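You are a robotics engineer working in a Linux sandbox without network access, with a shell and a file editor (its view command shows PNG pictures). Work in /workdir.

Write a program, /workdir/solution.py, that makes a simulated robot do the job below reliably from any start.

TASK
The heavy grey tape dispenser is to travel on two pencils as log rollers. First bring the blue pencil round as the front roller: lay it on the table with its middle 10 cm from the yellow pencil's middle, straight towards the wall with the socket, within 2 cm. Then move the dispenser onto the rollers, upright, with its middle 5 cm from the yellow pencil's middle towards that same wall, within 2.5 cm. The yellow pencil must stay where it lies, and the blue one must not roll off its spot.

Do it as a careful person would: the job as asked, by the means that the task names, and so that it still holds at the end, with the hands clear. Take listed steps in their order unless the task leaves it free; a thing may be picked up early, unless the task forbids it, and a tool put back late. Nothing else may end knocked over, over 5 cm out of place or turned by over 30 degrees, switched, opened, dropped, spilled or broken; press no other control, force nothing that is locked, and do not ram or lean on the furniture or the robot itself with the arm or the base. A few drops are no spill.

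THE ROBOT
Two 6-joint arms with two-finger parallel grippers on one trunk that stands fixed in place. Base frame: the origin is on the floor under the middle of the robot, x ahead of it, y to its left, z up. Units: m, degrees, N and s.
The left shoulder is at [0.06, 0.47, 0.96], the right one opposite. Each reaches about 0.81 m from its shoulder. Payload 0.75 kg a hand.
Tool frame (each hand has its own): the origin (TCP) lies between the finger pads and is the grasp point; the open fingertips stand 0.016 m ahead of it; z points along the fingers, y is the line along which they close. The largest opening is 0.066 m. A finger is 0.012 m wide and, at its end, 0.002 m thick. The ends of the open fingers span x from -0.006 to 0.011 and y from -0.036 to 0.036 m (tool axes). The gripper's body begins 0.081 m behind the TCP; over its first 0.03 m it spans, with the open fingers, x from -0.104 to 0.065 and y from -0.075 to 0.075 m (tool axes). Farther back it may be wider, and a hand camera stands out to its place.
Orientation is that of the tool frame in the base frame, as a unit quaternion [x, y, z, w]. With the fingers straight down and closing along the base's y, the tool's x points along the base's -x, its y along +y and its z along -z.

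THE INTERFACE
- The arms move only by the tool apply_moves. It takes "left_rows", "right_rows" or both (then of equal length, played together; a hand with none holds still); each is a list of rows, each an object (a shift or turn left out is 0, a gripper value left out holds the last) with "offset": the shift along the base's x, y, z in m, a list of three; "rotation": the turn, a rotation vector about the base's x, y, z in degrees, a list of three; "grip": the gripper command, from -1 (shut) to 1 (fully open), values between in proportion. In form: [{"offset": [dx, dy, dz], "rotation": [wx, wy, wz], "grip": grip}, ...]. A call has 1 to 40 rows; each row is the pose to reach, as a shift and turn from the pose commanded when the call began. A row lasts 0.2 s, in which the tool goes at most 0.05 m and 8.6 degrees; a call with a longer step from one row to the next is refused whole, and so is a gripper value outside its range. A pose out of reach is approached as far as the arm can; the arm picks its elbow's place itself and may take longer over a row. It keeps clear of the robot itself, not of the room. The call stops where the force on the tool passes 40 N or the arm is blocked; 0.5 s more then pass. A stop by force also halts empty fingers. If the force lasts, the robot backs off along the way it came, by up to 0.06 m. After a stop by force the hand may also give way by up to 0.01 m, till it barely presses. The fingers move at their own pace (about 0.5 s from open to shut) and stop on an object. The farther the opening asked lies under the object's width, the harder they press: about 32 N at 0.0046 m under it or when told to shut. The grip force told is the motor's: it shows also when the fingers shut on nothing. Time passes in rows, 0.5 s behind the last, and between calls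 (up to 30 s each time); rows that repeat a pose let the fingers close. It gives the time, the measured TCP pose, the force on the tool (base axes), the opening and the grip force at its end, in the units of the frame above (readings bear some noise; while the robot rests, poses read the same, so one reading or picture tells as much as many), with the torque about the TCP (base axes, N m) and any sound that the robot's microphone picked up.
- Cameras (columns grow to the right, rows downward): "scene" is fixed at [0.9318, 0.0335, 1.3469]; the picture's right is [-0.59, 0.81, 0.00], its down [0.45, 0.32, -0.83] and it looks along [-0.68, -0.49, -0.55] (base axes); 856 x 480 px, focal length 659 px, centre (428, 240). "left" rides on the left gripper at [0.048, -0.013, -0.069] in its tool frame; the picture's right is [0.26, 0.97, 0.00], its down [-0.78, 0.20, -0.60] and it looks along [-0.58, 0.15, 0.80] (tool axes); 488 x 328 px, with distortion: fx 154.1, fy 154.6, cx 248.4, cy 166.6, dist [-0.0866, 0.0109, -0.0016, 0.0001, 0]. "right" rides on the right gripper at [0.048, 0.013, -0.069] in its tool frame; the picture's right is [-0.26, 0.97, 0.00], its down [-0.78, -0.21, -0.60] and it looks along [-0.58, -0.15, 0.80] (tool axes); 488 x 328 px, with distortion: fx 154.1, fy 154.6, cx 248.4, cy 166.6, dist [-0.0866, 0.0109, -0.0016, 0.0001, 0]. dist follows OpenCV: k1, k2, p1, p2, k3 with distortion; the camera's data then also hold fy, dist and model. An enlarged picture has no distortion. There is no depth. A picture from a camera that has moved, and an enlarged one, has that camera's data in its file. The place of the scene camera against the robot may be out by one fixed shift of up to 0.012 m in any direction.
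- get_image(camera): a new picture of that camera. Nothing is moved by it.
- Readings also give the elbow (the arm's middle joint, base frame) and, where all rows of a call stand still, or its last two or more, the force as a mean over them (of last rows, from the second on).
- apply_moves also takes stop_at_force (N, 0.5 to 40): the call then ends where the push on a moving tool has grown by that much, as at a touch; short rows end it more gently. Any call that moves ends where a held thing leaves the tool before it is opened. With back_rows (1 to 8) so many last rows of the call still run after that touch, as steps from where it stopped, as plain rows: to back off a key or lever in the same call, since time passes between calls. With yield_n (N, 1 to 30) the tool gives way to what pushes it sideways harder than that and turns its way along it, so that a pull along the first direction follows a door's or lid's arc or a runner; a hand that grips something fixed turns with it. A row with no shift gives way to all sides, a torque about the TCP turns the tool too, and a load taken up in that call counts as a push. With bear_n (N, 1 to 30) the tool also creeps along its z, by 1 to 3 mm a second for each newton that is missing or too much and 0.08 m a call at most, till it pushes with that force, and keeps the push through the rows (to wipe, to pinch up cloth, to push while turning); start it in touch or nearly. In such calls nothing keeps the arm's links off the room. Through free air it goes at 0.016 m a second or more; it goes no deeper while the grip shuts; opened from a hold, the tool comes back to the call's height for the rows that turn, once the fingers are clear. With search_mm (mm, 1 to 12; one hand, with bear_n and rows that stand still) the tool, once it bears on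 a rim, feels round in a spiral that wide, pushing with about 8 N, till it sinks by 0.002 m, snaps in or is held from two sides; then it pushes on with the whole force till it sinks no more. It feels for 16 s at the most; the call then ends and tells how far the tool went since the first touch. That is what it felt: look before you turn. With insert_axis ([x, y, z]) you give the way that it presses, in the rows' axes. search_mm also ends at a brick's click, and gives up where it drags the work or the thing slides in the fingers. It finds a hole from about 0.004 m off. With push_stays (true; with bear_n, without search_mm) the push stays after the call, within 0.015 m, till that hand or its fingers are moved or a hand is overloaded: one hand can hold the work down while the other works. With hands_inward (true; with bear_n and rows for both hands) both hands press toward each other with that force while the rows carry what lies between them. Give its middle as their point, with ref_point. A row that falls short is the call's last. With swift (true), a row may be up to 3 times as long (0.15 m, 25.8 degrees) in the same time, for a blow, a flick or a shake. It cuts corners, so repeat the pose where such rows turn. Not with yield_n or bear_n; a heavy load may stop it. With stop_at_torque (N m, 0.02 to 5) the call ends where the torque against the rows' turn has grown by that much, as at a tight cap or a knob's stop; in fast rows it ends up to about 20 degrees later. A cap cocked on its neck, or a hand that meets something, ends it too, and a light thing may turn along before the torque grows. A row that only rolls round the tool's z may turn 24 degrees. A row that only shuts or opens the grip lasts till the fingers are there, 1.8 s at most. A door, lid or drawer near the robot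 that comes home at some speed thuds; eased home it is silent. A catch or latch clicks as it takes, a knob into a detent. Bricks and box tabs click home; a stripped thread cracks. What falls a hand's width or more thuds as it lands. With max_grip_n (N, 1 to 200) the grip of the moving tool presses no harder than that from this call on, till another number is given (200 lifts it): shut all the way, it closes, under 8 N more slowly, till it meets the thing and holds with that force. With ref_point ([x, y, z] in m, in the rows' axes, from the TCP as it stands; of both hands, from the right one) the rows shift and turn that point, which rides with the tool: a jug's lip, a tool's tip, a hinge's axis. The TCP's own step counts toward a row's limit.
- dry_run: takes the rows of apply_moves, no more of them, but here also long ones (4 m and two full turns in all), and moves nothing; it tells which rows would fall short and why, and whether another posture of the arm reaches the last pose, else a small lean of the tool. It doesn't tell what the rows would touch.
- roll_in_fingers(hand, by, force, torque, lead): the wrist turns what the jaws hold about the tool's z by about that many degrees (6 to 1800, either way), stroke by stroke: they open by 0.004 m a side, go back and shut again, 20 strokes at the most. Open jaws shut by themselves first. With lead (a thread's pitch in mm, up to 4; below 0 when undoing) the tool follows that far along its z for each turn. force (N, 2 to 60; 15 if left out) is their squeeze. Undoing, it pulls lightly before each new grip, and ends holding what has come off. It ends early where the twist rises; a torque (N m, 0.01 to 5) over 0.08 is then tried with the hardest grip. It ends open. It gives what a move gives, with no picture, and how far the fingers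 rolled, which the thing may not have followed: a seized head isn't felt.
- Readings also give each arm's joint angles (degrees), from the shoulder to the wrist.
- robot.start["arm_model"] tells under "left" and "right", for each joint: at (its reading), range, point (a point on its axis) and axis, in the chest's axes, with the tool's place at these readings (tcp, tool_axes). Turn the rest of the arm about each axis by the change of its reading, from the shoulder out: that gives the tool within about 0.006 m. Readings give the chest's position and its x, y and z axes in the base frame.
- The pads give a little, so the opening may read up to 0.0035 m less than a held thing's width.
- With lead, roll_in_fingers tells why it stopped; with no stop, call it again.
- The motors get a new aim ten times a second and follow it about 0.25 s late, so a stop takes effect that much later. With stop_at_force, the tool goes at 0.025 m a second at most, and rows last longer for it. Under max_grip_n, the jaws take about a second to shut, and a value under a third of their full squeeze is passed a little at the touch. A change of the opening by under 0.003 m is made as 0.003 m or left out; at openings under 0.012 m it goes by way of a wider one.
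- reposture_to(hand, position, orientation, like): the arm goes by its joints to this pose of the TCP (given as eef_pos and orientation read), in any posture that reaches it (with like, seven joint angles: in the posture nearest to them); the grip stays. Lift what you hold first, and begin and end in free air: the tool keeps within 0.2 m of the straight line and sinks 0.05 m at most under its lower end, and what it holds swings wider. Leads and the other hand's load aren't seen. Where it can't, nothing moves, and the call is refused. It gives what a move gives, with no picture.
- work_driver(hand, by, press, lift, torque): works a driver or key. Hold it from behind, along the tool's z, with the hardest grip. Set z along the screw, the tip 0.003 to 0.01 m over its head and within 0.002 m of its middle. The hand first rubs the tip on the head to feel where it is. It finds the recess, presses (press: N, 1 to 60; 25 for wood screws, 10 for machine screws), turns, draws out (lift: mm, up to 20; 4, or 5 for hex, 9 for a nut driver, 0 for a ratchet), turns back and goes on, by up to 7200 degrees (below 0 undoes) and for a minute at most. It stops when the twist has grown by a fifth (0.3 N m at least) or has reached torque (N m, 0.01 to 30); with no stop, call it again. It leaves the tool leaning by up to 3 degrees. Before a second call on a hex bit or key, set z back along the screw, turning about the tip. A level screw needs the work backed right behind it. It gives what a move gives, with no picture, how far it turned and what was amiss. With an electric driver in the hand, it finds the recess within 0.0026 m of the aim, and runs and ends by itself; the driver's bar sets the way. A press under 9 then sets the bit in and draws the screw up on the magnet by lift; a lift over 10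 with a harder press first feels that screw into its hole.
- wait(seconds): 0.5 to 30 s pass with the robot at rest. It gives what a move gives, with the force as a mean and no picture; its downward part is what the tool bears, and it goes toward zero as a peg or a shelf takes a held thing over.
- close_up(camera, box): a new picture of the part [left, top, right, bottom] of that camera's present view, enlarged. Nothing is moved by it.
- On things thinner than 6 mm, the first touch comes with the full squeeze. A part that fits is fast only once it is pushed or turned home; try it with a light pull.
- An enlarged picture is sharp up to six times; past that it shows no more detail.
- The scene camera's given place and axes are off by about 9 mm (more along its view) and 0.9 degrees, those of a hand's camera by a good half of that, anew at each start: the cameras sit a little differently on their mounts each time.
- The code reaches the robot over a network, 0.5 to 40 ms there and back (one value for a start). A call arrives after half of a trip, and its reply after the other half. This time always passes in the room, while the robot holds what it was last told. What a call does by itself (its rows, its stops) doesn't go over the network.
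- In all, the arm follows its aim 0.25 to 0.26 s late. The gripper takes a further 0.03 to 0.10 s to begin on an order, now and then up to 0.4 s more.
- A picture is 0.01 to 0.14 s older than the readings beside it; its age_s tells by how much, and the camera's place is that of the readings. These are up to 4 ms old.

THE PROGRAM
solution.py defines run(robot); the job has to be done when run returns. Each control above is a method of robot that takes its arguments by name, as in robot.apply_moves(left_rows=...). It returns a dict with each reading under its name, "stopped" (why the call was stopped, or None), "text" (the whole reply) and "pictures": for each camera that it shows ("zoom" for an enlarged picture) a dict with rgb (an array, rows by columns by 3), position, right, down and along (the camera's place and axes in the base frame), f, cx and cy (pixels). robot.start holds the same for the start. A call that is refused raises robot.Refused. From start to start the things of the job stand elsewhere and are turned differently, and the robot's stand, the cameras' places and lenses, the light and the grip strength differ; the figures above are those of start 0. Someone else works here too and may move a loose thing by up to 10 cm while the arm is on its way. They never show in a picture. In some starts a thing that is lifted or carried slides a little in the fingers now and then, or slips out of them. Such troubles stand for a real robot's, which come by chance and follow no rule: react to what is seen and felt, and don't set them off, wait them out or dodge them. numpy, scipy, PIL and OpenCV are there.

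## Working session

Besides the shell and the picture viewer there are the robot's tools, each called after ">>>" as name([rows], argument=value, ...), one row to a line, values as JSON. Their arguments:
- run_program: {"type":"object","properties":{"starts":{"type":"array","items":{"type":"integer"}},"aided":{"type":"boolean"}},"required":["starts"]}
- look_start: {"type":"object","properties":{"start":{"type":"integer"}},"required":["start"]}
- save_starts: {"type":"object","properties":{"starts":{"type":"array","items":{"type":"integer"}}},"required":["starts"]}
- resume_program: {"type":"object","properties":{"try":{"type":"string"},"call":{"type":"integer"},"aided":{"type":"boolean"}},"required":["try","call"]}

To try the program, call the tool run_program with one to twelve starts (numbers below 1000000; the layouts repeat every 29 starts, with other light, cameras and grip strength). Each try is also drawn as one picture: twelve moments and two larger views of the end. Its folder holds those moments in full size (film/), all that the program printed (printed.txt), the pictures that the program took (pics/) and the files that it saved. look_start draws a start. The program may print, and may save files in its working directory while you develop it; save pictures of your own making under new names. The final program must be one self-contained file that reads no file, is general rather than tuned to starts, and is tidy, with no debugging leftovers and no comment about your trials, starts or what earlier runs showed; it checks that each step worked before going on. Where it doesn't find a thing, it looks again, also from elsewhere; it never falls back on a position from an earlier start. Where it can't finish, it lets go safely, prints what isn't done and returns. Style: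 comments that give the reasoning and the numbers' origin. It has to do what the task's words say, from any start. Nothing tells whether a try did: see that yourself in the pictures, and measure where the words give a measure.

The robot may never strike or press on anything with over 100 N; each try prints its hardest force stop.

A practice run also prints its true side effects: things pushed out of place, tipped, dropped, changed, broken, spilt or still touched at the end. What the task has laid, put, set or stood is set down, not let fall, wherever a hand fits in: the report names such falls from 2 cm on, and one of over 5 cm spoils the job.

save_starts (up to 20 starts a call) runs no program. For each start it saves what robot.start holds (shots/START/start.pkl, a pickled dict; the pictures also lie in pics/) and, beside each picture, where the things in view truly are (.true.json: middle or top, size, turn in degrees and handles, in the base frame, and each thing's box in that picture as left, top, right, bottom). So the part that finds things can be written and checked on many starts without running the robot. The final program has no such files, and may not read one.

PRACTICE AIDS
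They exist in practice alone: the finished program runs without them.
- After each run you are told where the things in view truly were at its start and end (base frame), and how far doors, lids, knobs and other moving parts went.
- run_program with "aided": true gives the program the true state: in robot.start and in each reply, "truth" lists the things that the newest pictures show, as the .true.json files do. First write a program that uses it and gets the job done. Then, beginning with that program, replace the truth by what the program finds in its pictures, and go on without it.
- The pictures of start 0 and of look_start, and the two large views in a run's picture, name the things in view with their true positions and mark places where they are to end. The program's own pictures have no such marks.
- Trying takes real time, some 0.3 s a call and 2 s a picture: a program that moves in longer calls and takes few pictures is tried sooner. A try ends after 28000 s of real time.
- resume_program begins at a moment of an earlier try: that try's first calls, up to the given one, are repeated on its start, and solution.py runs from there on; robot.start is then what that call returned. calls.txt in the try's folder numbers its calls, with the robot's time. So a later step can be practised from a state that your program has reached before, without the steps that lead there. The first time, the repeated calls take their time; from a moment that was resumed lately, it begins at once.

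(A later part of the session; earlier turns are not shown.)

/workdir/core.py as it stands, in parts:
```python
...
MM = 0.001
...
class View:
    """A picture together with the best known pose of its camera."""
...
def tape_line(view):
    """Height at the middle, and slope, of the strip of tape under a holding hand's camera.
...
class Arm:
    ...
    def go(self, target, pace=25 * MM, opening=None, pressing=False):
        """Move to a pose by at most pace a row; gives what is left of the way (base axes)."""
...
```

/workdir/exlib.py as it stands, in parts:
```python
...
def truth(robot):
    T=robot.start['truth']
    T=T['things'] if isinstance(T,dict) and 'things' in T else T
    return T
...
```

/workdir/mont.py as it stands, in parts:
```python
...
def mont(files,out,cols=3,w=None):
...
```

```bash
cd /workdir && cat > slips.py <<'E'
import sys,re
for r in sys.argv[1:]:
    on=0;row=''
    for l in open(f'runs/{r}/dev.txt'):
        if l.startswith('plan'):on='dispenser' in l;print(row,'\n'+r,l.strip()) if on else 0;row=''
        if not on:continue
        m=re.match(r'  #(\d+) t(\S+) \w+ \d+ \[(.*?)\] F \[(.*?)\] T \[(.*?)\] w (\S+) (\S+)(.*)',l)
        if m and float(m[7])>10:
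            if row:print(row)
            row=f"#{m[1]} t{m[2]} {[round(float(x)) for x in m[3].split()]} Fz{m[4].split(',')[2]} w{float(m[6])*1e3:.0f} g{float(m[7]):.0f} {'STOP'*('stopped' in m[8])} {'SOUND'*('[' in m[8])}"
        m=re.match(r' +TRUE \[\(\[(.*?)\], (\S+), (\S+), \[(\S+),',l)
        if m:row+=f" T{[round(float(x)*1e3) for x in m[1].split(',')]} y{float(m[2]):.0f} tilt{m[3]} foot{float(m[4])*1e3-760:.0f}"
        if l.startswith('slid'):row+=' s'+','.join('%.0f'%float(x) for x in l[6:-2].split())
        if l.startswith('SETB'):row+=' SETBACK'
    print(row)
E
python3 slips.py 015_start5 015_start22 015_start3 | awk '/T\[|STOP|plan/'
```

```text
015_start5 plan dispenser left 28.0
#118 t107.9 [343, 162, 787] Fz 10.3 w58 g22   T[350, 167, 796] y0 tilt0 foot0
#121 t110.9 [344, 163, 816] Fz -17.2 w58 g22   T[348, 167, 808] y0 tilt0 foot12 s16,2
#123 t112.5 [344, 163, 834] Fz -18.3 w58 g22   T[347, 167, 825] y0 tilt1 foot28 s16,1
#125 t113.7 [347, 152, 838] Fz -2.5 w58 g22   T[351, 156, 830] y1 tilt0 foot34 s16,1
#127 t115.0 [351, 142, 835] Fz -3.5 w58 g22   T[355, 146, 827] y0 tilt0 foot31 s13,-2
#129 t116.4 [356, 132, 830] Fz -2.6 w58 g22   T[360, 135, 822] y0 tilt0 foot26 s15,0
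#131 t117.8 [360, 121, 833] Fz -3.0 w58 g22   T[364, 125, 825] y0 tilt0 foot29 s17,2
#133 t119.0 [363, 110, 834] Fz -2.6 w58 g22   T[367, 114, 826] y0 tilt1 foot29 s15,0
#135 t120.1 [368, 99, 833] Fz -2.0 w58 g22   T[372, 103, 825] y-1 tilt1 foot28 s17,1
#137 t121.3 [370, 88, 834] Fz -2.7 w58 g22   T[375, 92, 826] y0 tilt1 foot30 s14,-1
#139 t122.7 [374, 77, 832] Fz -2.2 w58 g22   T[378, 80, 824] y-1 tilt0 foot28 s16,0
#141 t123.9 [380, 67, 833] Fz -2.6 w58 g22   T[385, 71, 825] y0 tilt0 foot29 s16,-1
#143 t125.0 [383, 56, 833] Fz -3.2 w58 g22   T[388, 60, 825] y0 tilt0 foot28 s-12,-25 SETBACK
015_start5 plan dispenser left 28.0
#179 t161.3 [384, 60, 791] Fz 4.9 w58 g22   T[391, 65, 799] y0 tilt7 foot0
#182 t164.8 [385, 56, 828] Fz -2.6 w19 g22 STOP  SETBACK
015_start5 plan dispenser left 20.0
#219 t210.9 [383, 55, 788] Fz 6.0 w58 g22   T[387, 58, 796] y2 tilt0 foot0
#222 t213.7 [382, 53, 812] Fz -17.7 w58 g22   T[387, 56, 820] y2 tilt0 foot24 s-2,-1
#224 t214.8 [384, 54, 818] Fz -15.8 w58 g23   T[389, 57, 826] y2 tilt0 foot30 s-2,-1
#226 t216.0 [381, 64, 819] Fz -12.3 w58 g22   T[386, 67, 827] y1 tilt0 foot31 s-1,-0
#228 t217.2 [379, 70, 819] Fz -14.0 w58 g22   T[383, 73, 827] y1 tilt1 foot30 s-2,-1
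#230 t218.4 [375, 78, 819] Fz -13.5 w58 g22   T[380, 81, 827] y0 tilt0 foot31 s0,0
015_start5 plan dispenser left 28.0
#317 t315.5 [374, 75, 789] Fz 5.8 w58 g22   T[378, 79, 796] y0 tilt0 foot0
#320 t319.3 [372, 70, 823] Fz -0.8 w39 g22 STOP  SETBACK
015_start5 plan dispenser left 28.0
#346 t347.1 [367, 62, 788] Fz 6.7 w58 g22   T[373, 66, 796] y2 tilt0 foot0
#349 t349.8 [368, 62, 814] Fz -16.7 w58 g22   T[374, 65, 821] y2 tilt0 foot25 s-4,-4
#351 t350.8 [368, 63, 820] Fz -14.2 w58 g22   T[374, 67, 827] y1 tilt1 foot30 s7,6
#353 t352.2 [371, 50, 834] Fz -2.6 w58 g22   T[377, 54, 841] y2 tilt2 foot43 s10,8
#355 t353.4 [377, 42, 828] Fz -2.4 w58 g22   T[384, 46, 835] y2 tilt1 foot38 s1,0
#357 t354.6 [380, 34, 827] Fz -1.7 w58 g22   T[386, 37, 835] y1 tilt1 foot37 s4,3
#359 t356.6 [391, 18, 833] Fz 0.1 w19 g22 STOP  SETBACK
015_start5 plan dispenser left 28.0
#388 t386.2 [379, 24, 791] Fz 5.5 w58 g22   T[385, 30, 800] y1 tilt9 foot0
#391 t388.9 [377, 24, 816] Fz -17.2 w58 g22   T[383, 29, 819] y1 tilt7 foot18 s12,6
#393 t390.3 [377, 22, 841] Fz -4.4 w58 g22   T[383, 25, 844] y1 tilt2 foot46 s17,10
#395 t391.4 [383, 13, 840] Fz -3.3 w58 g22   T[388, 16, 843] y1 tilt2 foot46 s11,6
#397 t392.8 [389, 5, 832] Fz -3.5 w58 g22   T[395, 8, 835] y1 tilt1 foot37 s11,5
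#399 t394.0 [394, -6, 830] Fz -3.5 w58 g22   T[400, -3, 833] y0 tilt1 foot35 s11,5
#401 t395.2 [398, -15, 831] Fz -3.3 w58 g22   T[405, -12, 834] y0 tilt1 foot36 s12,6
#403 t396.4 [404, -24, 833] Fz -3.0 w58 g22   T[410, -21, 836] y0 tilt1 foot39 s12,6
#405 t397.6 [407, -34, 832] Fz -2.7 w58 g22   T[414, -31, 834] y0 tilt2 foot37 s12,6
#407 t398.8 [413, -43, 832] Fz -3.3 w58 g22   T[420, -41, 835] y-1 tilt2 foot37 s12,6
#409 t400.0 [422, -52, 832] Fz -3.3 w58 g22   T[428, -49, 836] y-1 tilt2 foot38 s12,6
015_start5 plan dispenser right 28.0
#450 t448.1 [416, -33, 796] Fz 4.0 w58 g22   T[431, -50, 803] y-1 tilt0 foot7
#453 t450.6 [418, -31, 819] Fz -9.1 w58 g22   T[431, -47, 826] y-1 tilt5 foot24 s-0,-0
#455 t451.6 [418, -34, 820] Fz -7.6 w58 g22   T[432, -49, 826] y-1 tilt5 foot23 s0,0
#457 t452.7 [413, -23, 819] Fz -6.6 w58 g22   T[427, -39, 825] y-1 tilt3 foot25 s-1,-1
#459 t453.9 [409, -13, 820] Fz -4.5 w58 g22   T[423, -29, 826] y-1 tilt1 foot29 s-0,-0
#461 t455.3 [403, -2, 819] Fz -2.7 w58 g22   T[418, -18, 826] y-1 tilt1 foot29 s0,0
#463 t456.5 [397, 9, 818] Fz -3.8 w58 g22   T[412, -8, 825] y0 tilt1 foot27 s2,2
#465 t457.7 [396, 18, 817] Fz -2.9 w58 g22   T[411, 2, 824] y0 tilt1 foot26 s2,2
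#467 t459.0 [390, 29, 818] Fz -2.6 w58 g22   T[405, 13, 825] y0 tilt1 foot27 s2,2
#469 t460.2 [386, 40, 819] Fz -3.2 w58 g22   T[401, 24, 826] y1 tilt1 foot28 s2,2
#471 t461.4 [382, 49, 818] Fz -3.2 w58 g22   T[397, 33, 824] y1 tilt1 foot27 s2,3
#473 t462.8 [378, 61, 818] Fz -3.5 w58 g22   T[393, 46, 824] y1 tilt1 foot27 s1,2
#475 t463.9 [374, 71, 818] Fz -3.1 w58 g22   T[388, 55, 825] y2 tilt1 foot28 s2,3
#477 t465.1 [369, 81, 818] Fz -1.4 w58 g22   T[383, 66, 824] y2 tilt1 foot27 s2,2
#479 t466.3 [367, 91, 820] Fz -1.9 w58 g22   T[382, 75, 826] y2 tilt2 foot28 s2,2
015_start5 plan dispenser left 28.0
#563 t560.6 [375, 72, 789] Fz 7.5 w58 g22   T[381, 76, 796] y2 tilt0 foot0
#566 t563.3 [374, 72, 811] Fz -17.4 w58 g22   T[380, 76, 818] y2 tilt1 foot21 s2,1
#568 t565.1 [379, 71, 831] Fz 0.9 w19 g22 STOP  SETBACK
015_start22 plan dispenser left 0.0
#71 t79.1 [384, 163, 783] Fz 7.1 w58 g21   T[384, 160, 796] y0 tilt0 foot0
#74 t82.0 [385, 158, 815] Fz -16.7 w58 g21   T[386, 156, 829] y0 tilt1 foot32 sinf,0 SETBACK
015_start22 plan dispenser left 0.0
#120 t121.9 [386, 157, 788] Fz 8.2 w58 g21   T[386, 154, 796] y0 tilt0 foot0
#123 t124.7 [387, 155, 812] Fz -17.0 w58 g22   T[387, 153, 819] y1 tilt1 foot23 s3,-0
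#125 t125.6 [386, 158, 816] Fz -16.4 w58 g22   T[386, 155, 824] y1 tilt0 foot27 s-5,-7
#127 t127.0 [386, 142, 823] Fz -4.1 w58 g21   T[386, 140, 831] y0 tilt1 foot34 s-6,-3
#129 t128.2 [386, 135, 816] Fz -3.3 w58 g21   T[385, 132, 823] y1 tilt0 foot27 s-4,-11
#131 t129.6 [385, 120, 815] Fz -3.3 w58 g21   T[384, 118, 823] y1 tilt0 foot26 s-4,-11
#133 t130.8 [384, 111, 816] Fz -4.3 w58 g21   T[384, 109, 823] y0 tilt0 foot27 s-4,-9
#135 t132.2 [382, 96, 815] Fz -4.2 w58 g22   T[382, 94, 822] y0 tilt1 foot25 sinf,0 SETBACK
015_start22 plan dispenser left 0.0
#176 t168.0 [382, 97, 794] Fz 7.6 w58 g21   T[381, 94, 804] y0 tilt0 foot7
#179 t170.6 [382, 96, 814] Fz -15.2 w58 g22   T[381, 93, 823] y0 tilt0 foot27 s0,0
#181 t171.5 [382, 96, 820] Fz -16.1 w58 g21   T[382, 93, 829] y0 tilt1 foot33 s-0,2
#183 t172.7 [379, 84, 824] Fz -4.3 w58 g21   T[379, 81, 833] y0 tilt1 foot36 s-0,3
#185 t174.1 [382, 74, 817] Fz -4.6 w58 g21   T[382, 71, 826] y0 tilt1 foot29 s-0,2
#187 t175.6 [379, 61, 816] Fz -3.7 w58 g21   T[379, 58, 825] y0 tilt0 foot29 s-1,2
#189 t176.8 [381, 50, 818] Fz -4.4 w58 g21   T[380, 47, 828] y-1 tilt1 foot30 s-2,1
#191 t178.2 [379, 37, 817] Fz -4.0 w58 g21   T[379, 34, 826] y0 tilt0 foot29 s-0,3
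#193 t179.4 [380, 28, 817] Fz -4.5 w58 g21   T[380, 24, 826] y0 tilt1 foot29 s-1,5
015_start3 plan dispenser left 0.0
#97 t112.3 [341, 203, 787] Fz 12.2 w58 g31   T[341, 205, 796] y0 tilt0 foot0
#100 t115.0 [340, 199, 815] Fz -16.8 w58 g31   T[339, 201, 804] y1 tilt1 foot7 s18,6 SETBACK
015_start3 plan dispenser left 0.0
#137 t145.4 [336, 197, 786] Fz 5.6 w58 g31   T[339, 199, 796] y2 tilt0 foot0
#140 t148.2 [340, 197, 815] Fz -17.3 w58 g31   T[344, 199, 825] y1 tilt0 foot28 s0,1
#142 t149.2 [339, 196, 818] Fz -13.5 w58 g31   T[342, 198, 828] y2 tilt1 foot31 s0,1
#144 t150.3 [338, 188, 820] Fz -4.2 w58 g31   T[341, 189, 830] y1 tilt1 foot33 s0,1
#146 t151.7 [339, 175, 817] Fz -2.8 w58 g31   T[343, 177, 826] y1 tilt1 foot30 s0,1
#148 t152.8 [342, 166, 817] Fz -2.7 w58 g31   T[346, 167, 826] y0 tilt1 foot29 s0,1
#150 t154.2 [341, 153, 816] Fz -3.6 w58 g31   T[345, 155, 825] y1 tilt0 foot29 s0,1
#152 t155.3 [344, 144, 817] Fz -3.0 w58 g31   T[348, 145, 826] y0 tilt1 foot29 s0,0
#154 t156.7 [342, 131, 816] Fz -3.6 w58 g31   T[346, 132, 825] y1 tilt0 foot29 s-0,-1
#156 t157.8 [346, 122, 816] Fz -3.9 w58 g31   T[350, 124, 825] y0 tilt1 foot28 s0,0
#158 t159.2 [345, 108, 817] Fz -3.2 w58 g31   T[349, 110, 826] y1 tilt0 foot30 s0,0
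#160 t160.3 [347, 99, 817] Fz -3.2 w58 g32   T[351, 100, 826] y0 tilt1 foot29 s0,0
#162 t161.4 [346, 87, 817] Fz -3.8 w58 g31   T[350, 88, 826] y0 tilt1 foot30 s0,0
#164 t162.6 [350, 78, 817] Fz -4.5 w58 g31   T[354, 79, 826] y0 tilt1 foot29 s0,0
#166 t163.9 [348, 64, 818] Fz -3.8 w58 g30   T[352, 65, 826] y0 tilt0 foot30 s0,0
```

View /workdir/runs/015_start5/film.png

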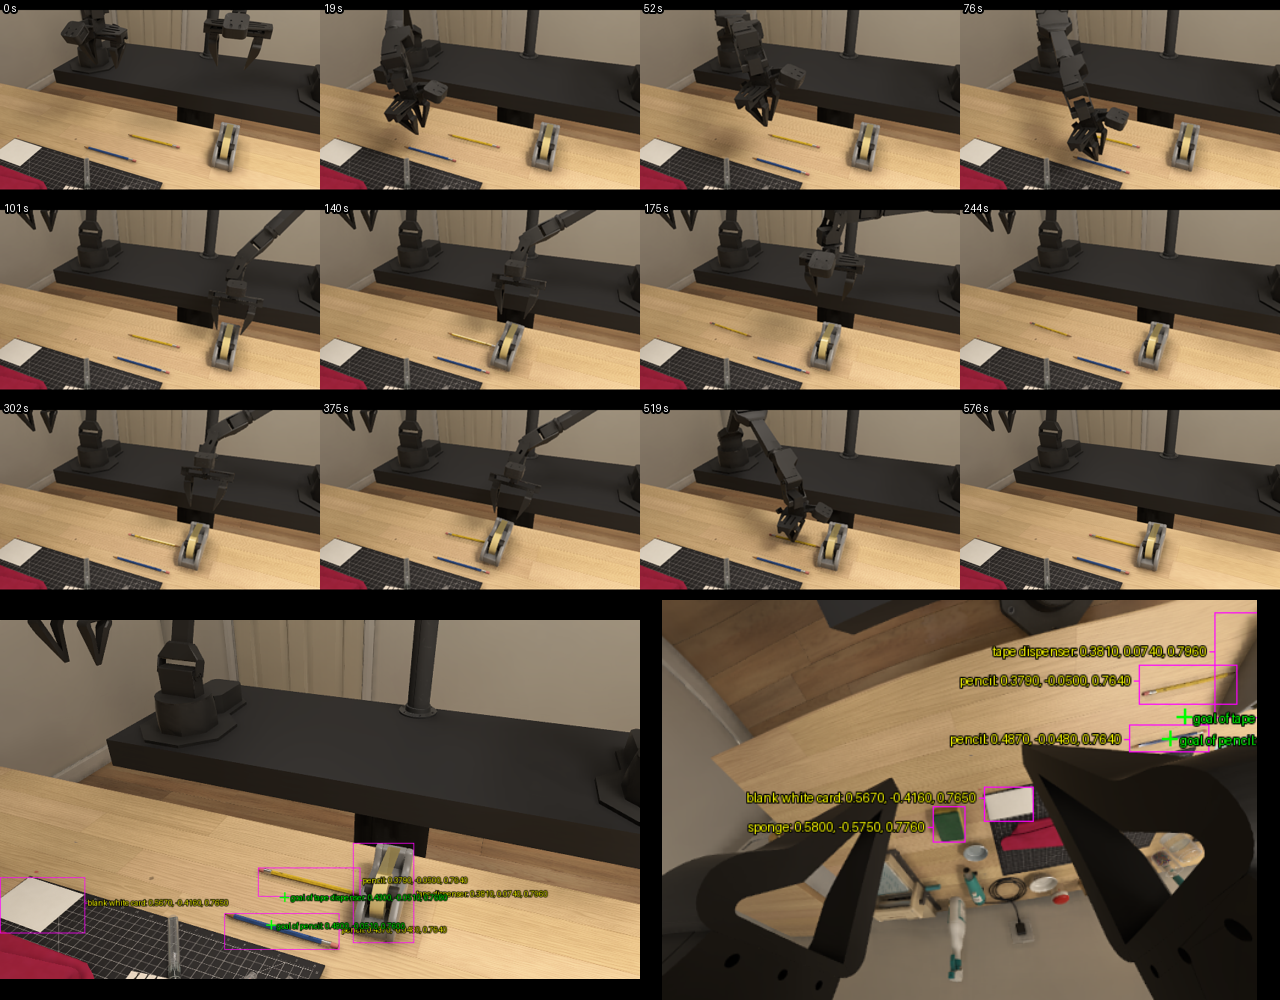

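```bash
cd /workdir
python3 - <<'E'
from core import *;import pickle;from mont import mont
ims=[]
for r,ns in(('015_start22',(72,75,130,136)),('015_start5',(119,122,144,392)),('015_start3',(98,101)),('015_start4',None),('015_start7',None)):
    S=[s for s in pickle.load(open(f'runs/{r}/sights.pkl','rb')) if s['name']=='tape']
    for s in ([s for s in S if s['n'] in ns] if ns else S[-1:]):ims.append(s['pic']['rgb']);print(r,s['n'],s['cam'][:3,3]/MM,tape_line(View(s['pic'],s['cam'])))
mont(ims,'/tmp/m.png',4,400)
E
```

```text
015_start22 72 [-49.601 -13.11   92.863] [0.045 0.978]
015_start22 75 [-49.601 -13.11   92.863] None
015_start22 130 [-49.611 -13.148  92.848] [0.064 0.181]
015_start22 136 [-49.611 -13.148  92.848] None
015_start5 119 [-85.791 -11.117  69.238] [0.07 0.2 ]
015_start5 122 [-85.791 -11.117  69.238] [0.053 0.17 ]
015_start5 144 [-85.791 -11.117  69.238] [0.082 0.643]
015_start5 392 [-85.83  -10.661  69.507] [0.064 0.17 ]
015_start3 98 [-45.433  -8.487  91.276] [0.068 0.18 ]
015_start3 101 [-45.433  -8.487  91.276] [0.05  0.078]
015_start4 121 [-71.593 -12.78   75.471] [0.071 0.231]
015_start7 128 [-43.227 -10.414  95.703] [0.066 0.252]
```

View /tmp/m.png

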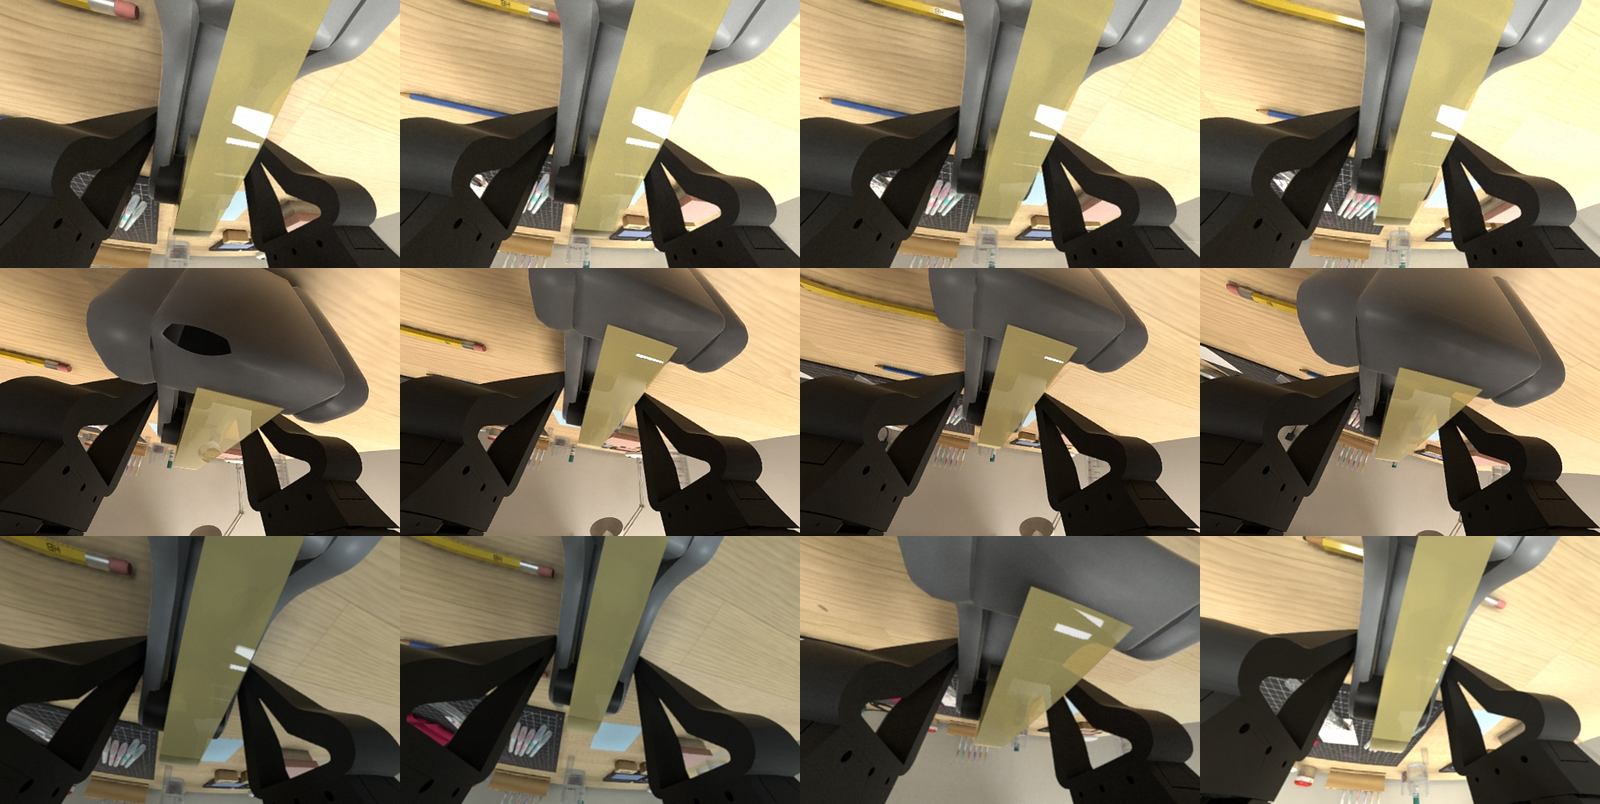

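```bash
cd /workdir
grep -B16 -A3 "touch 2[0-9]\|touch 19.[5-9]" runs/015_start22/dev.txt runs/015_start5/dev.txt -h | cut -c1-150; grep -B30 -A6 -m2 "touch" runs/015_start5/dev.txt | tail -38 | cut -c1-150
```

```text
  #31 t34.7 right 6 [407.7 -97.  815. ] F [-13.7, -13.2, 2.4] T [-0.02, 0.11, 0.05] w 0.006 20.7   
go right [ 0.412 -0.105  0.808] left [-0.8 -0.8 -5.3]
  #32 t36.3 right 5 [415.3 -57.5 807.7] F [-14.7, -15.2, 3.2] T [0.25, -0.17, -0.09] w 0.006 21.3   
go right [ 0.419 -0.066  0.808] left [-2.1 -1.2  2.1]
  #33 t37.8 right 5 [418.7 -21.5 806.5] F [-16.5, -18.2, 2.7] T [0.3, -0.21, -0.11] w 0.006 20.7   
go right [ 0.426 -0.027  0.808] left [0.6 1.8 3.3]
  #34 t39.6 right 6 [425.6  21.4 809.2] F [-21.1, -23.4, 2.1] T [0.29, -0.16, -0.06] w 0.006 21.4   
go right [0.433 0.012 0.808] left [-0.4 -2.   0.9]
  #35 t40.6 right 2 [424.7  18.3 799.2] F [10.8, 11.0, 0.2] T [-0.17, 0.3, 0.02] w 0.006 20.9   
go right [0.433 0.012 0.801] left [0.7 1.1 3.9]
  #36 t41.5 right 2 [425.1  20.3 800.8] F [-14.0, -17.1, -0.6] T [0.1, -0.13, -0.04] w 0.006 21.2   
go right [0.433 0.012 0.798] left [ 0.329 -0.966 -0.655]
  #37 t42.5 right 2 [425.6  21.8 801.9] F [-0.5, -0.1, 4.1] T [-0.28, 0.15, 0.09] w 0.006 20.7   
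go right [0.433 0.012 0.795] left [-0.2 -2.5 -4.7]
  #38 t43.4 right 2 [425.6  21.8 799.8] F [6.7, 6.4, 4.8] T [-0.32, 0.19, 0.15] w 0.006 21.3   
go right [0.433 0.012 0.792] left [-0.1 -2.5 -5.6]
touch 19.7
  #39 t44.4 right 2 [425.5  21.8 799.8] F [-6.6, -8.6, -1.7] T [0.18, -0.13, -0.06] w 0.006 21.2   
  #40 t45.9 right 4 [425.6  22.  800.2] F [-6.6, -6.5, -2.0] T [0.15, -0.18, -0.07] w 0.024 0.1   
  #41 t47.3 right 4 [425.2  19.1 810.2] F [21.0, 25.1, -7.5] T [0.22, -0.08, -0.07] w 0.024 0.1   
--
go right [ 0.485 -0.044  0.777] left [ 1.4  0.4 -2. ]
  #79 t65.8 right 2 [490.7 -41.4 776.2] F [4.6, 3.7, 12.6] T [-0.6, 0.29, -0.01] w 0.028 0.0   
go right [ 0.485 -0.044  0.774] left [ 1.3  0.3 -5.2]
touch 1.159
  #80 t66.8 right 2 [490.3 -41.3 776.6] F [16.5, 15.6, 1.2] T [-0.26, -0.04, 0.0] w 0.029 0.0   
  #81 t68.3 right 4 [490.3 -41.3 776.9] F [-5.6, -5.2, 0.0] T [0.14, -0.36, 0.0] w 0.006 21.9   
  #82 t69.6 right 4 [491.9 -43.4 796.3] F [-4.9, -2.6, -7.4] T [0.32, -0.23, -0.06] w 0.006 21.8   
go right [ 0.485 -0.044  0.807] left [0.3 2.2 7.9]
  #83 t70.8 right 3 [481.1 -44.4 807.2] F [22.0, 21.3, -5.3] T [-0.32, 0.21, 0.03] w 0.006 21.5   
go right [ 0.475 -0.05   0.807] left [ 0.8 -2.5 -3. ]
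  #84 t71.7 right 2 [482.1 -48.8 799.4] F [16.5, 16.6, -1.3] T [-0.17, 0.34, 0.02] w 0.006 21.7   
go right [ 0.475 -0.05   0.804] left [-0.2  1.9  1.9]
  #85 t72.6 right 2 [482.5 -45.8 802.8] F [-19.0, -17.0, 1.5] T [0.09, -0.33, 0.0] w 0.006 21.6   
go right [ 0.475 -0.05   0.801] left [-0.6 -1.2 -4.6]
  #86 t73.5 right 2 [483.8 -44.3 803.7] F [0.1, -0.5, 4.5] T [-0.28, 0.21, 0.07] w 0.006 22.6   
go right [ 0.475 -0.05   0.798] left [-1.9 -2.7 -8.4]
touch 29.3
  #87 t74.5 right 2 [483.  -43.7 802.6] F [11.6, 10.1, -2.8] T [-0.15, 0.0, 0.1] w 0.006 22.2   
  #88 t76.0 right 4 [482.9 -43.8 802.7] F [6.5, 6.4, -3.3] T [0.12, -0.25, -0.01] w 0.023 0.1   
  #89 t77.3 right 4 [484.3 -47.5 819.5] F [20.0, 18.9, -5.2] T [0.19, -0.1, -0.1] w 0.023 0.1   
touch 2.4
  #32 t27.5 right 2 [ 487.7 -148.5  776.4] F [-1.2, -0.4, 3.1] T [-0.18, 0.29, -0.01] w 0.029 0.0   
  #33 t29.0 right 4 [ 489.4 -149.2  776.3] F [-5.2, -3.4, -0.2] T [0.17, -0.34, -0.06] w 0.006 21.8   
  #34 t30.3 right 4 [ 481.5 -146.7  798.2] F [0.5, 0.8, -8.7] T [0.21, -0.27, -0.04] w 0.006 21.9   
go right [ 0.478 -0.147  0.807] left [1.2 0.1 5.3]
  #35 t31.9 right 5 [ 484.4 -115.8  806.9] F [-17.0, -14.8, 1.7] T [0.26, -0.25, -0.04] w 0.006 22.0   
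go right [ 0.479 -0.114  0.807] left [-0.3  2.6 -3.4]
  #36 t33.4 right 5 [485.8 -80.2 802.7] F [-20.5, -16.5, 1.3] T [0.29, -0.21, -0.04] w 0.006 22.3   
go right [ 0.48  -0.08   0.807] left [-0.37   0.429  0.793]
  #37 t34.9 right 5 [487.  -46.7 801.9] F [-22.4, -21.1, 0.8] T [0.19, -0.34, 0.05] w 0.006 22.6   
go right [ 0.482 -0.047  0.807] left [-0.2  0.3  1.5]
  #38 t35.9 right 2 [486.2 -47.9 792.6] F [-20.5, -20.3, 3.0] T [-0.19, 0.07, 0.05] w 0.006 21.8   
go right [ 0.482 -0.047  0.8  ] left [0.6 1.4 3.2]
  #39 t36.8 right 2 [487.4 -44.7 790.7] F [18.6, 16.2, -2.4] T [-0.19, 0.33, 0.03] w 0.006 22.3   
go right [ 0.482 -0.047  0.797] left [-0.6 -1.7  2.3]
  #40 t37.7 right 2 [486.9 -45.  787.5] F [12.4, 11.1, 1.1] T [-0.2, 0.32, 0.02] w 0.006 22.0   
go right [ 0.482 -0.047  0.794] left [-0.2 -1.4  2.5]
  #41 t38.6 right 2 [486.8 -45.  786.8] F [8.5, 7.2, 4.4] T [-0.21, 0.3, -0.01] w 0.006 22.2   
go right [ 0.482 -0.047  0.791] left [-0.1 -1.4  0.2]
  #42 t39.6 right 2 [486.6 -44.9 786.5] F [-5.5, -5.9, 3.9] T [-0.22, 0.28, 0.03] w 0.006 21.8   
go right [ 0.482 -0.047  0.788] left [ 0.1 -1.5 -2.5]
  #43 t40.5 right 2 [486.7 -45.1 782.5] F [-12.3, -11.5, 2.6] T [0.08, -0.32, -0.01] w 0.006 22.7   
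go right [ 0.482 -0.047  0.785] left [-0.  -1.3 -1.5]
  #44 t41.4 right 2 [485.9 -45.3 779.8] F [-5.8, -6.9, 4.7] T [-0.28, 0.14, 0.04] w 0.006 22.6   
go right [ 0.482 -0.047  0.782] left [ 0.8 -1.1 -1.8]
  #45 t42.4 right 2 [485.5 -45.8 776.5] F [-11.1, -10.9, 4.6] T [-0.31, 0.22, 0.07] w 0.006 21.7   
go right [ 0.482 -0.047  0.779] left [ 1.2 -0.6 -1.5]
  #46 t43.3 right 2 [486.4 -45.  775.7] F [-7.8, -7.9, 6.2] T [-0.32, 0.23, 0.05] w 0.006 22.0   
go right [ 0.482 -0.047  0.776] left [ 0.3 -1.4 -3.7]
  #47 t44.2 right 2 [486.8 -44.6 775.7] F [-6.9, -7.8, 9.2] T [-0.34, 0.29, 0.07] w 0.006 21.8   
go right [ 0.482 -0.047  0.773] left [-0.1 -1.8 -6.7]
touch 2.2
  #48 t45.2 right 2 [488.9 -42.1 780.6] F [-16.8, -17.0, -0.8] T [0.27, -0.26, 0.01] w 0.006 21.9   
  #49 t46.7 right 4 [488.9 -41.6 781. ] F [-13.6, -12.8, 0.3] T [0.0, -0.23, -0.01] w 0.023 0.1   
  #50 t48.0 right 4 [488.4 -45.5 787.2] F [18.1, 18.1, -6.3] T [0.19, -0.29, -0.02] w 0.023 0.0   
go right [ 0.484 -0.045  0.799] left [0.5 1.6 8.6]
  #51 t49.6 right 5 [489.1 -47.2 819.8] F [-4.3, -3.6, -8.4] T [0.29, -0.18, -0.1] w 0.023 0.1   
go right [ 0.484 -0.049  0.824] left [-0.033 -0.3    0.694]
```

```bash
cd /workdir && for s in 14 24 3; do echo == $s; grep -E "^see|^plan|^go|^reset" runs/015_start$s/dev.txt | sed '/^plan/q' | awk '/^see/{printf "%s:%s/%s/%s%s ",substr($3,1,1),substr($4,1,1),$5,substr($6,1,1),($7=="REJECTED"?"R":"")} /^go/{printf "GO "}'; echo; done
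```

```text
== 14
GO GO y:s/0.04/w b:s/0.04/w d:s/0.12/pR d:s/0.04/pR d:s/0.12/N d:s/0.12/pR d:s/0.04/pR d:s/0.12/pR d:s/0.04/pR d:s/0.12/N d:s/0.12/pR d:s/0.04/pR d:s/0.12/N d:s/0.12/pR d:s/0.04/pR d:s/0.12/N d:s/0.12/pR d:s/0.04/pR GO d:l/0.12/N d:s/0.12/pR d:s/0.04/pR GO GO d:r/0.12/pR d:r/0.04/pR d:s/0.12/pR d:s/0.04/pR GO d:r/0.12/N d:s/0.12/N GO GO d:l/0.12/N d:s/0.12/N GO d:l/0.12/w GO GO y:r/0.03/w b:r/0.03/w d:r/0.03/w 
== 24
GO GO b:s/0.04/N b:s/0.12/N b:s/0.12/N b:s/0.12/N b:s/0.12/N b:s/0.12/N b:s/0.12/N b:s/0.12/N b:s/0.12/N b:s/0.12/N b:s/0.12/N GO b:r/0.12/N b:s/0.12/w y:s/0.12/pR y:s/0.04/w d:s/0.12/N d:s/0.12/N d:s/0.12/pR d:s/0.04/pR d:s/0.12/N d:s/0.12/N d:s/0.12/N d:s/0.12/N d:s/0.12/N d:s/0.12/pR d:s/0.04/pR d:s/0.12/pR d:s/0.04/pR d:s/0.12/pR d:s/0.04/pR d:s/0.12/N d:s/0.12/pR d:s/0.04/pR GO d:r/0.12/N d:s/0.12/pR d:s/0.04/pR GO GO d:l/0.12/N d:s/0.12/N GO GO d:r/0.12/N d:s/0.12/N GO GO d:l/0.12/N d:s/0.12/N GO d:l/0.12/w GO GO y:r/0.03/N y:r/0.12/N b:r/0.03/p d:r/0.03/w GO y:r/0.03/p b:r/0.03/w d:r/0.03/w 
== 3
GO GO y:s/0.04/w b:s/0.04/w d:s/0.04/pR d:s/0.04/pR d:s/0.04/pR d:s/0.04/pR d:s/0.12/pR d:s/0.04/pR d:s/0.12/N d:s/0.12/pR d:s/0.04/pR d:s/0.12/pR d:s/0.04/pR d:s/0.12/N d:s/0.12/pR d:s/0.04/pR d:s/0.12/N d:s/0.12/N d:s/0.12/pR d:s/0.04/pR GO d:l/0.12/pR d:s/0.12/w GO b:l/0.03/w 
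```

```bash
cd /workdir && ls && wc -l src/*.py && cat build.sh ed.py && cat src/a_geom.py src/b_view.py
```

```text
build.sh
core.py
ds.py
ed.py
exlib.py
mock.py
mont.py
pics
rep.py
runs
shots
sight.pkl
slips.py
solution.py
src
src_bak1
start0
summ.py
t_dbg.py
t_dim.py
t_ds.py
t_fr.py
t_lift.py
t_ov.py
t_pnp.py
t_reach.py
t_shots.py
t_tape.py
t_tau.py
t_tips.py
t_x.py
   90 src/a_geom.py
   84 src/b_view.py
  124 src/c_pencil.py
  215 src/d_disp.py
   36 src/e_tips.py
   47 src/f_kin.py
   97 src/g_belief.py
  146 src/h_arm.py
   90 src/i_eyes.py
  425 src/j_job.py
   32 src/z_dev.py
 1386 total
#!/bin/bash
# dev build -> core.py and solution.py ; "build.sh final" strips the DEV lines
cd /workdir; cat src/[a-z]_*.py > core.py
if [ "$1" = final ]; then cat src/[a-y]_*.py | grep -v '#DEV' | python3 -c "
import sys,re;s=sys.stdin.read();s=re.sub(r'\n{4,}','\n\n\n',s);sys.stdout.write(s.rstrip()+'\n')" > solution.py; else cp core.py solution.py; fi
python3 -c "import ast;ast.parse(open('solution.py').read())" && wc -l solution.py
def sub(f,a,b,n=1):
    f='/workdir/src/'+f;s=open(f).read(); assert a in s,(f,a); open(f,'w').write(s.replace(a,b,n))
def cut(f,a,b,new):
    f='/workdir/src/'+f;s=open(f).read();i=s.index(a);j=s.index(b,i) if b else len(s);open(f,'w').write(s[:i]+new+s[j:])
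import cv2
import numpy as np
from scipy.optimize import least_squares
from scipy.spatial.transform import Rotation

MM = 0.001
DEG = np.pi / 180
UP = np.array([0.0, 0.0, 1.0])
FINGERS_DOWN = np.diag([-1.0, 1.0, -1.0])  # tool axes; the hand's camera is on the -x side
TABLE_Z = 0.76  # height of the table's top; every landing on it is still made by touch
SIDES = ("left", "right")
THINGS = ("yellow", "blue", "dispenser")


class Setback(Exception):
    """A step didn't work out; the job looks at the table again and goes on from what it sees."""


# ---------------------------------------------------------------------------- geometry

def unit(v):
    return v / np.linalg.norm(v, axis=-1, keepdims=True)


def turn(vector):
    """Rotation matrix of a rotation vector (radians)."""
    return cv2.Rodrigues(np.asarray(vector, float))[0]


def turn_of(matrix):
    """Rotation vector (radians) of a rotation matrix."""
    return Rotation.from_matrix(matrix).as_rotvec()


def pose_of(rotation, position):
    pose = np.eye(4)
    pose[:3, :3], pose[:3, 3] = rotation, position
    return pose


def small_pose(six):
    """Pose from a shift and a rotation vector."""
    return pose_of(turn(six[3:]), six[:3])


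def inverse(pose):
    return pose_of(pose[:3, :3].T, -pose[:3, :3].T @ pose[:3, 3])


def carry(pose, points):
    """Points given in the frame of a pose, in the frame that the pose is given in."""
    return np.asarray(points) @ pose[:3, :3].T + pose[:3, 3]


def shifted(pose, shift):
    return pose_of(pose[:3, :3], pose[:3, 3] + shift)


def between(start, end):
    """Shift and rotation vector, in base axes, that lead from one pose to another."""
    return np.r_[end[:3, 3] - start[:3, 3], turn_of(end[:3, :3] @ start[:3, :3].T)]


def nudged(pose, six):
    """A pose moved by a shift and a rotation vector in base axes."""
    return pose_of(turn(six[3:]) @ pose[:3, :3], pose[:3, 3] + six[:3])


def backed(tool, distance):
    """A tool pose drawn back along the fingers."""
    return shifted(tool, -distance * tool[:3, 2])


def distance_on_table(a, b):
    return np.linalg.norm(a[:2, 3] - b[:2, 3])


def on_table(x, y, yaw, height=0.0):
    """Pose of an upright thing; its own origin is under its middle, its x along its length."""
    return pose_of(turn(UP * yaw), [x, y, TABLE_Z + height])


def yaw_of(pose):
    return np.arctan2(pose[1, 0], pose[0, 0])


def wrapped(angle, period=2 * np.pi):
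    return (angle + period / 2) % period - period / 2


# ---------------------------------------------------------------------------- pictures

def told_pose(picture):
    axes = np.column_stack([picture[k] for k in ("right", "down", "along")])
    return pose_of(Rotation.from_matrix(axes).as_matrix(), picture["position"])


class View:
    """A picture together with the best known pose of its camera."""

    def __init__(self, picture, pose):
        self.picture, self.pose = picture, pose
        # Log colours: their differences ignore shade, and the offset tames the grain in the dark.
        logs = np.log(picture["rgb"].astype(np.float32) + 8)
        self.logs = logs - self._wood(logs[::3, ::3].reshape(-1, 3))

    @staticmethod
    def _wood(logs):
        """Colour of the pale table. Taking colours relative to it cancels light and cast."""
        warmth = logs[:, 0] - logs[:, 2]
        warm = logs[(warmth > 0.2) & (warmth < 0.9) & (logs[:, 1] > logs[:, 2] + 0.1)]
        if len(warm) < 50:
            warm = logs
        level = np.percentile(warm[:, 1], 80)
        # Burnt-out pixels have lost their colour, so the hue is taken from those next in line.
        warm = warm[warm[:, 0] <= max(np.log(250 + 8), np.percentile(warm[:, 0], 30))]
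        hue = np.median(warm[warm[:, 1] >= np.percentile(warm[:, 1], 65)], axis=0)
        return (hue - hue[1] + level).astype(np.float32)

    def pixels(self, points):
        """Pixel positions of base-frame points; far outside for those behind the camera."""
        cam = self.picture
        local = carry(inverse(self.pose), points)
        depth = np.maximum(local[..., 2], 1e-4)
        x, y = local[..., 0] / depth, local[..., 1] / depth
        if "dist" in cam:
            k1, k2, p1, p2, k3 = cam["dist"]
            r2 = x * x + y * y
            gain = 1 + r2 * (k1 + r2 * (k2 + r2 * k3))
            x, y = (x * gain + 2 * p1 * x * y + p2 * (r2 + 2 * x * x),
                    y * gain + p1 * (r2 + 2 * y * y) + 2 * p2 * x * y)
        pixels = np.stack([cam["cx"] + cam["f"] * x, cam["cy"] + cam.get("fy", cam["f"]) * y], -1)
        return np.clip(pixels, -2e4, 2e4)

    def colours(self, points):
        """Relative log red, green and blue at a grid of points; NaN outside the picture."""
        at = (self.pixels(points) - 0.5).astype(np.float32)
        found = cv2.remap(self.logs, at.reshape(len(at), -1, 2), None, cv2.INTER_LINEAR,
                          borderMode=cv2.BORDER_CONSTANT, borderValue=(np.nan,) * 3)
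        return np.moveaxis(found.reshape(*at.shape[:-1], 3), -1, 0)

    def planes(self, points, directions):
        """Normals (camera axes) of the planes through the lens and lines of the room."""
        return unit(np.cross(points - self.pose[:3, 3], directions)) @ self.pose[:3, :3]

    def pixel_size(self, points):
        return carry(inverse(self.pose), points)[..., 2] / self.picture["f"]


def table_grid(centre, radius, step, height):
    """A square grid of points at some height over the table."""
    span = np.arange(-radius, radius, step)
    x, y = np.meshgrid(centre[0] + span, centre[1] + span)
    return np.stack([x, y, np.full_like(x, TABLE_Z + height)], -1)


def in_work_space(points):
    """Ahead of the robot's stand and within an arm's length of a shoulder (0.06, +-0.47)."""
    x, y = points[..., 0], points[..., 1]
    return (x > 0.18) & (np.hypot(x - 0.06, np.abs(y) - 0.47) < 0.85)


class Sighting:
    """What one picture tells of one thing: each model point lies in a plane through the lens."""

    def __init__(self, pose, points, normals, sigmas, whole=True):
        self.pose, self.whole = pose, whole
        self.points, self.normals, self.sigmas = map(np.array, (points, normals, sigmas))

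    def misfit(self, in_camera):
        """Distances from the planes, in sigmas, with the thing at this pose in camera axes."""
        return np.sum(carry(in_camera, self.points) * self.normals, axis=1) / self.sigmas
```

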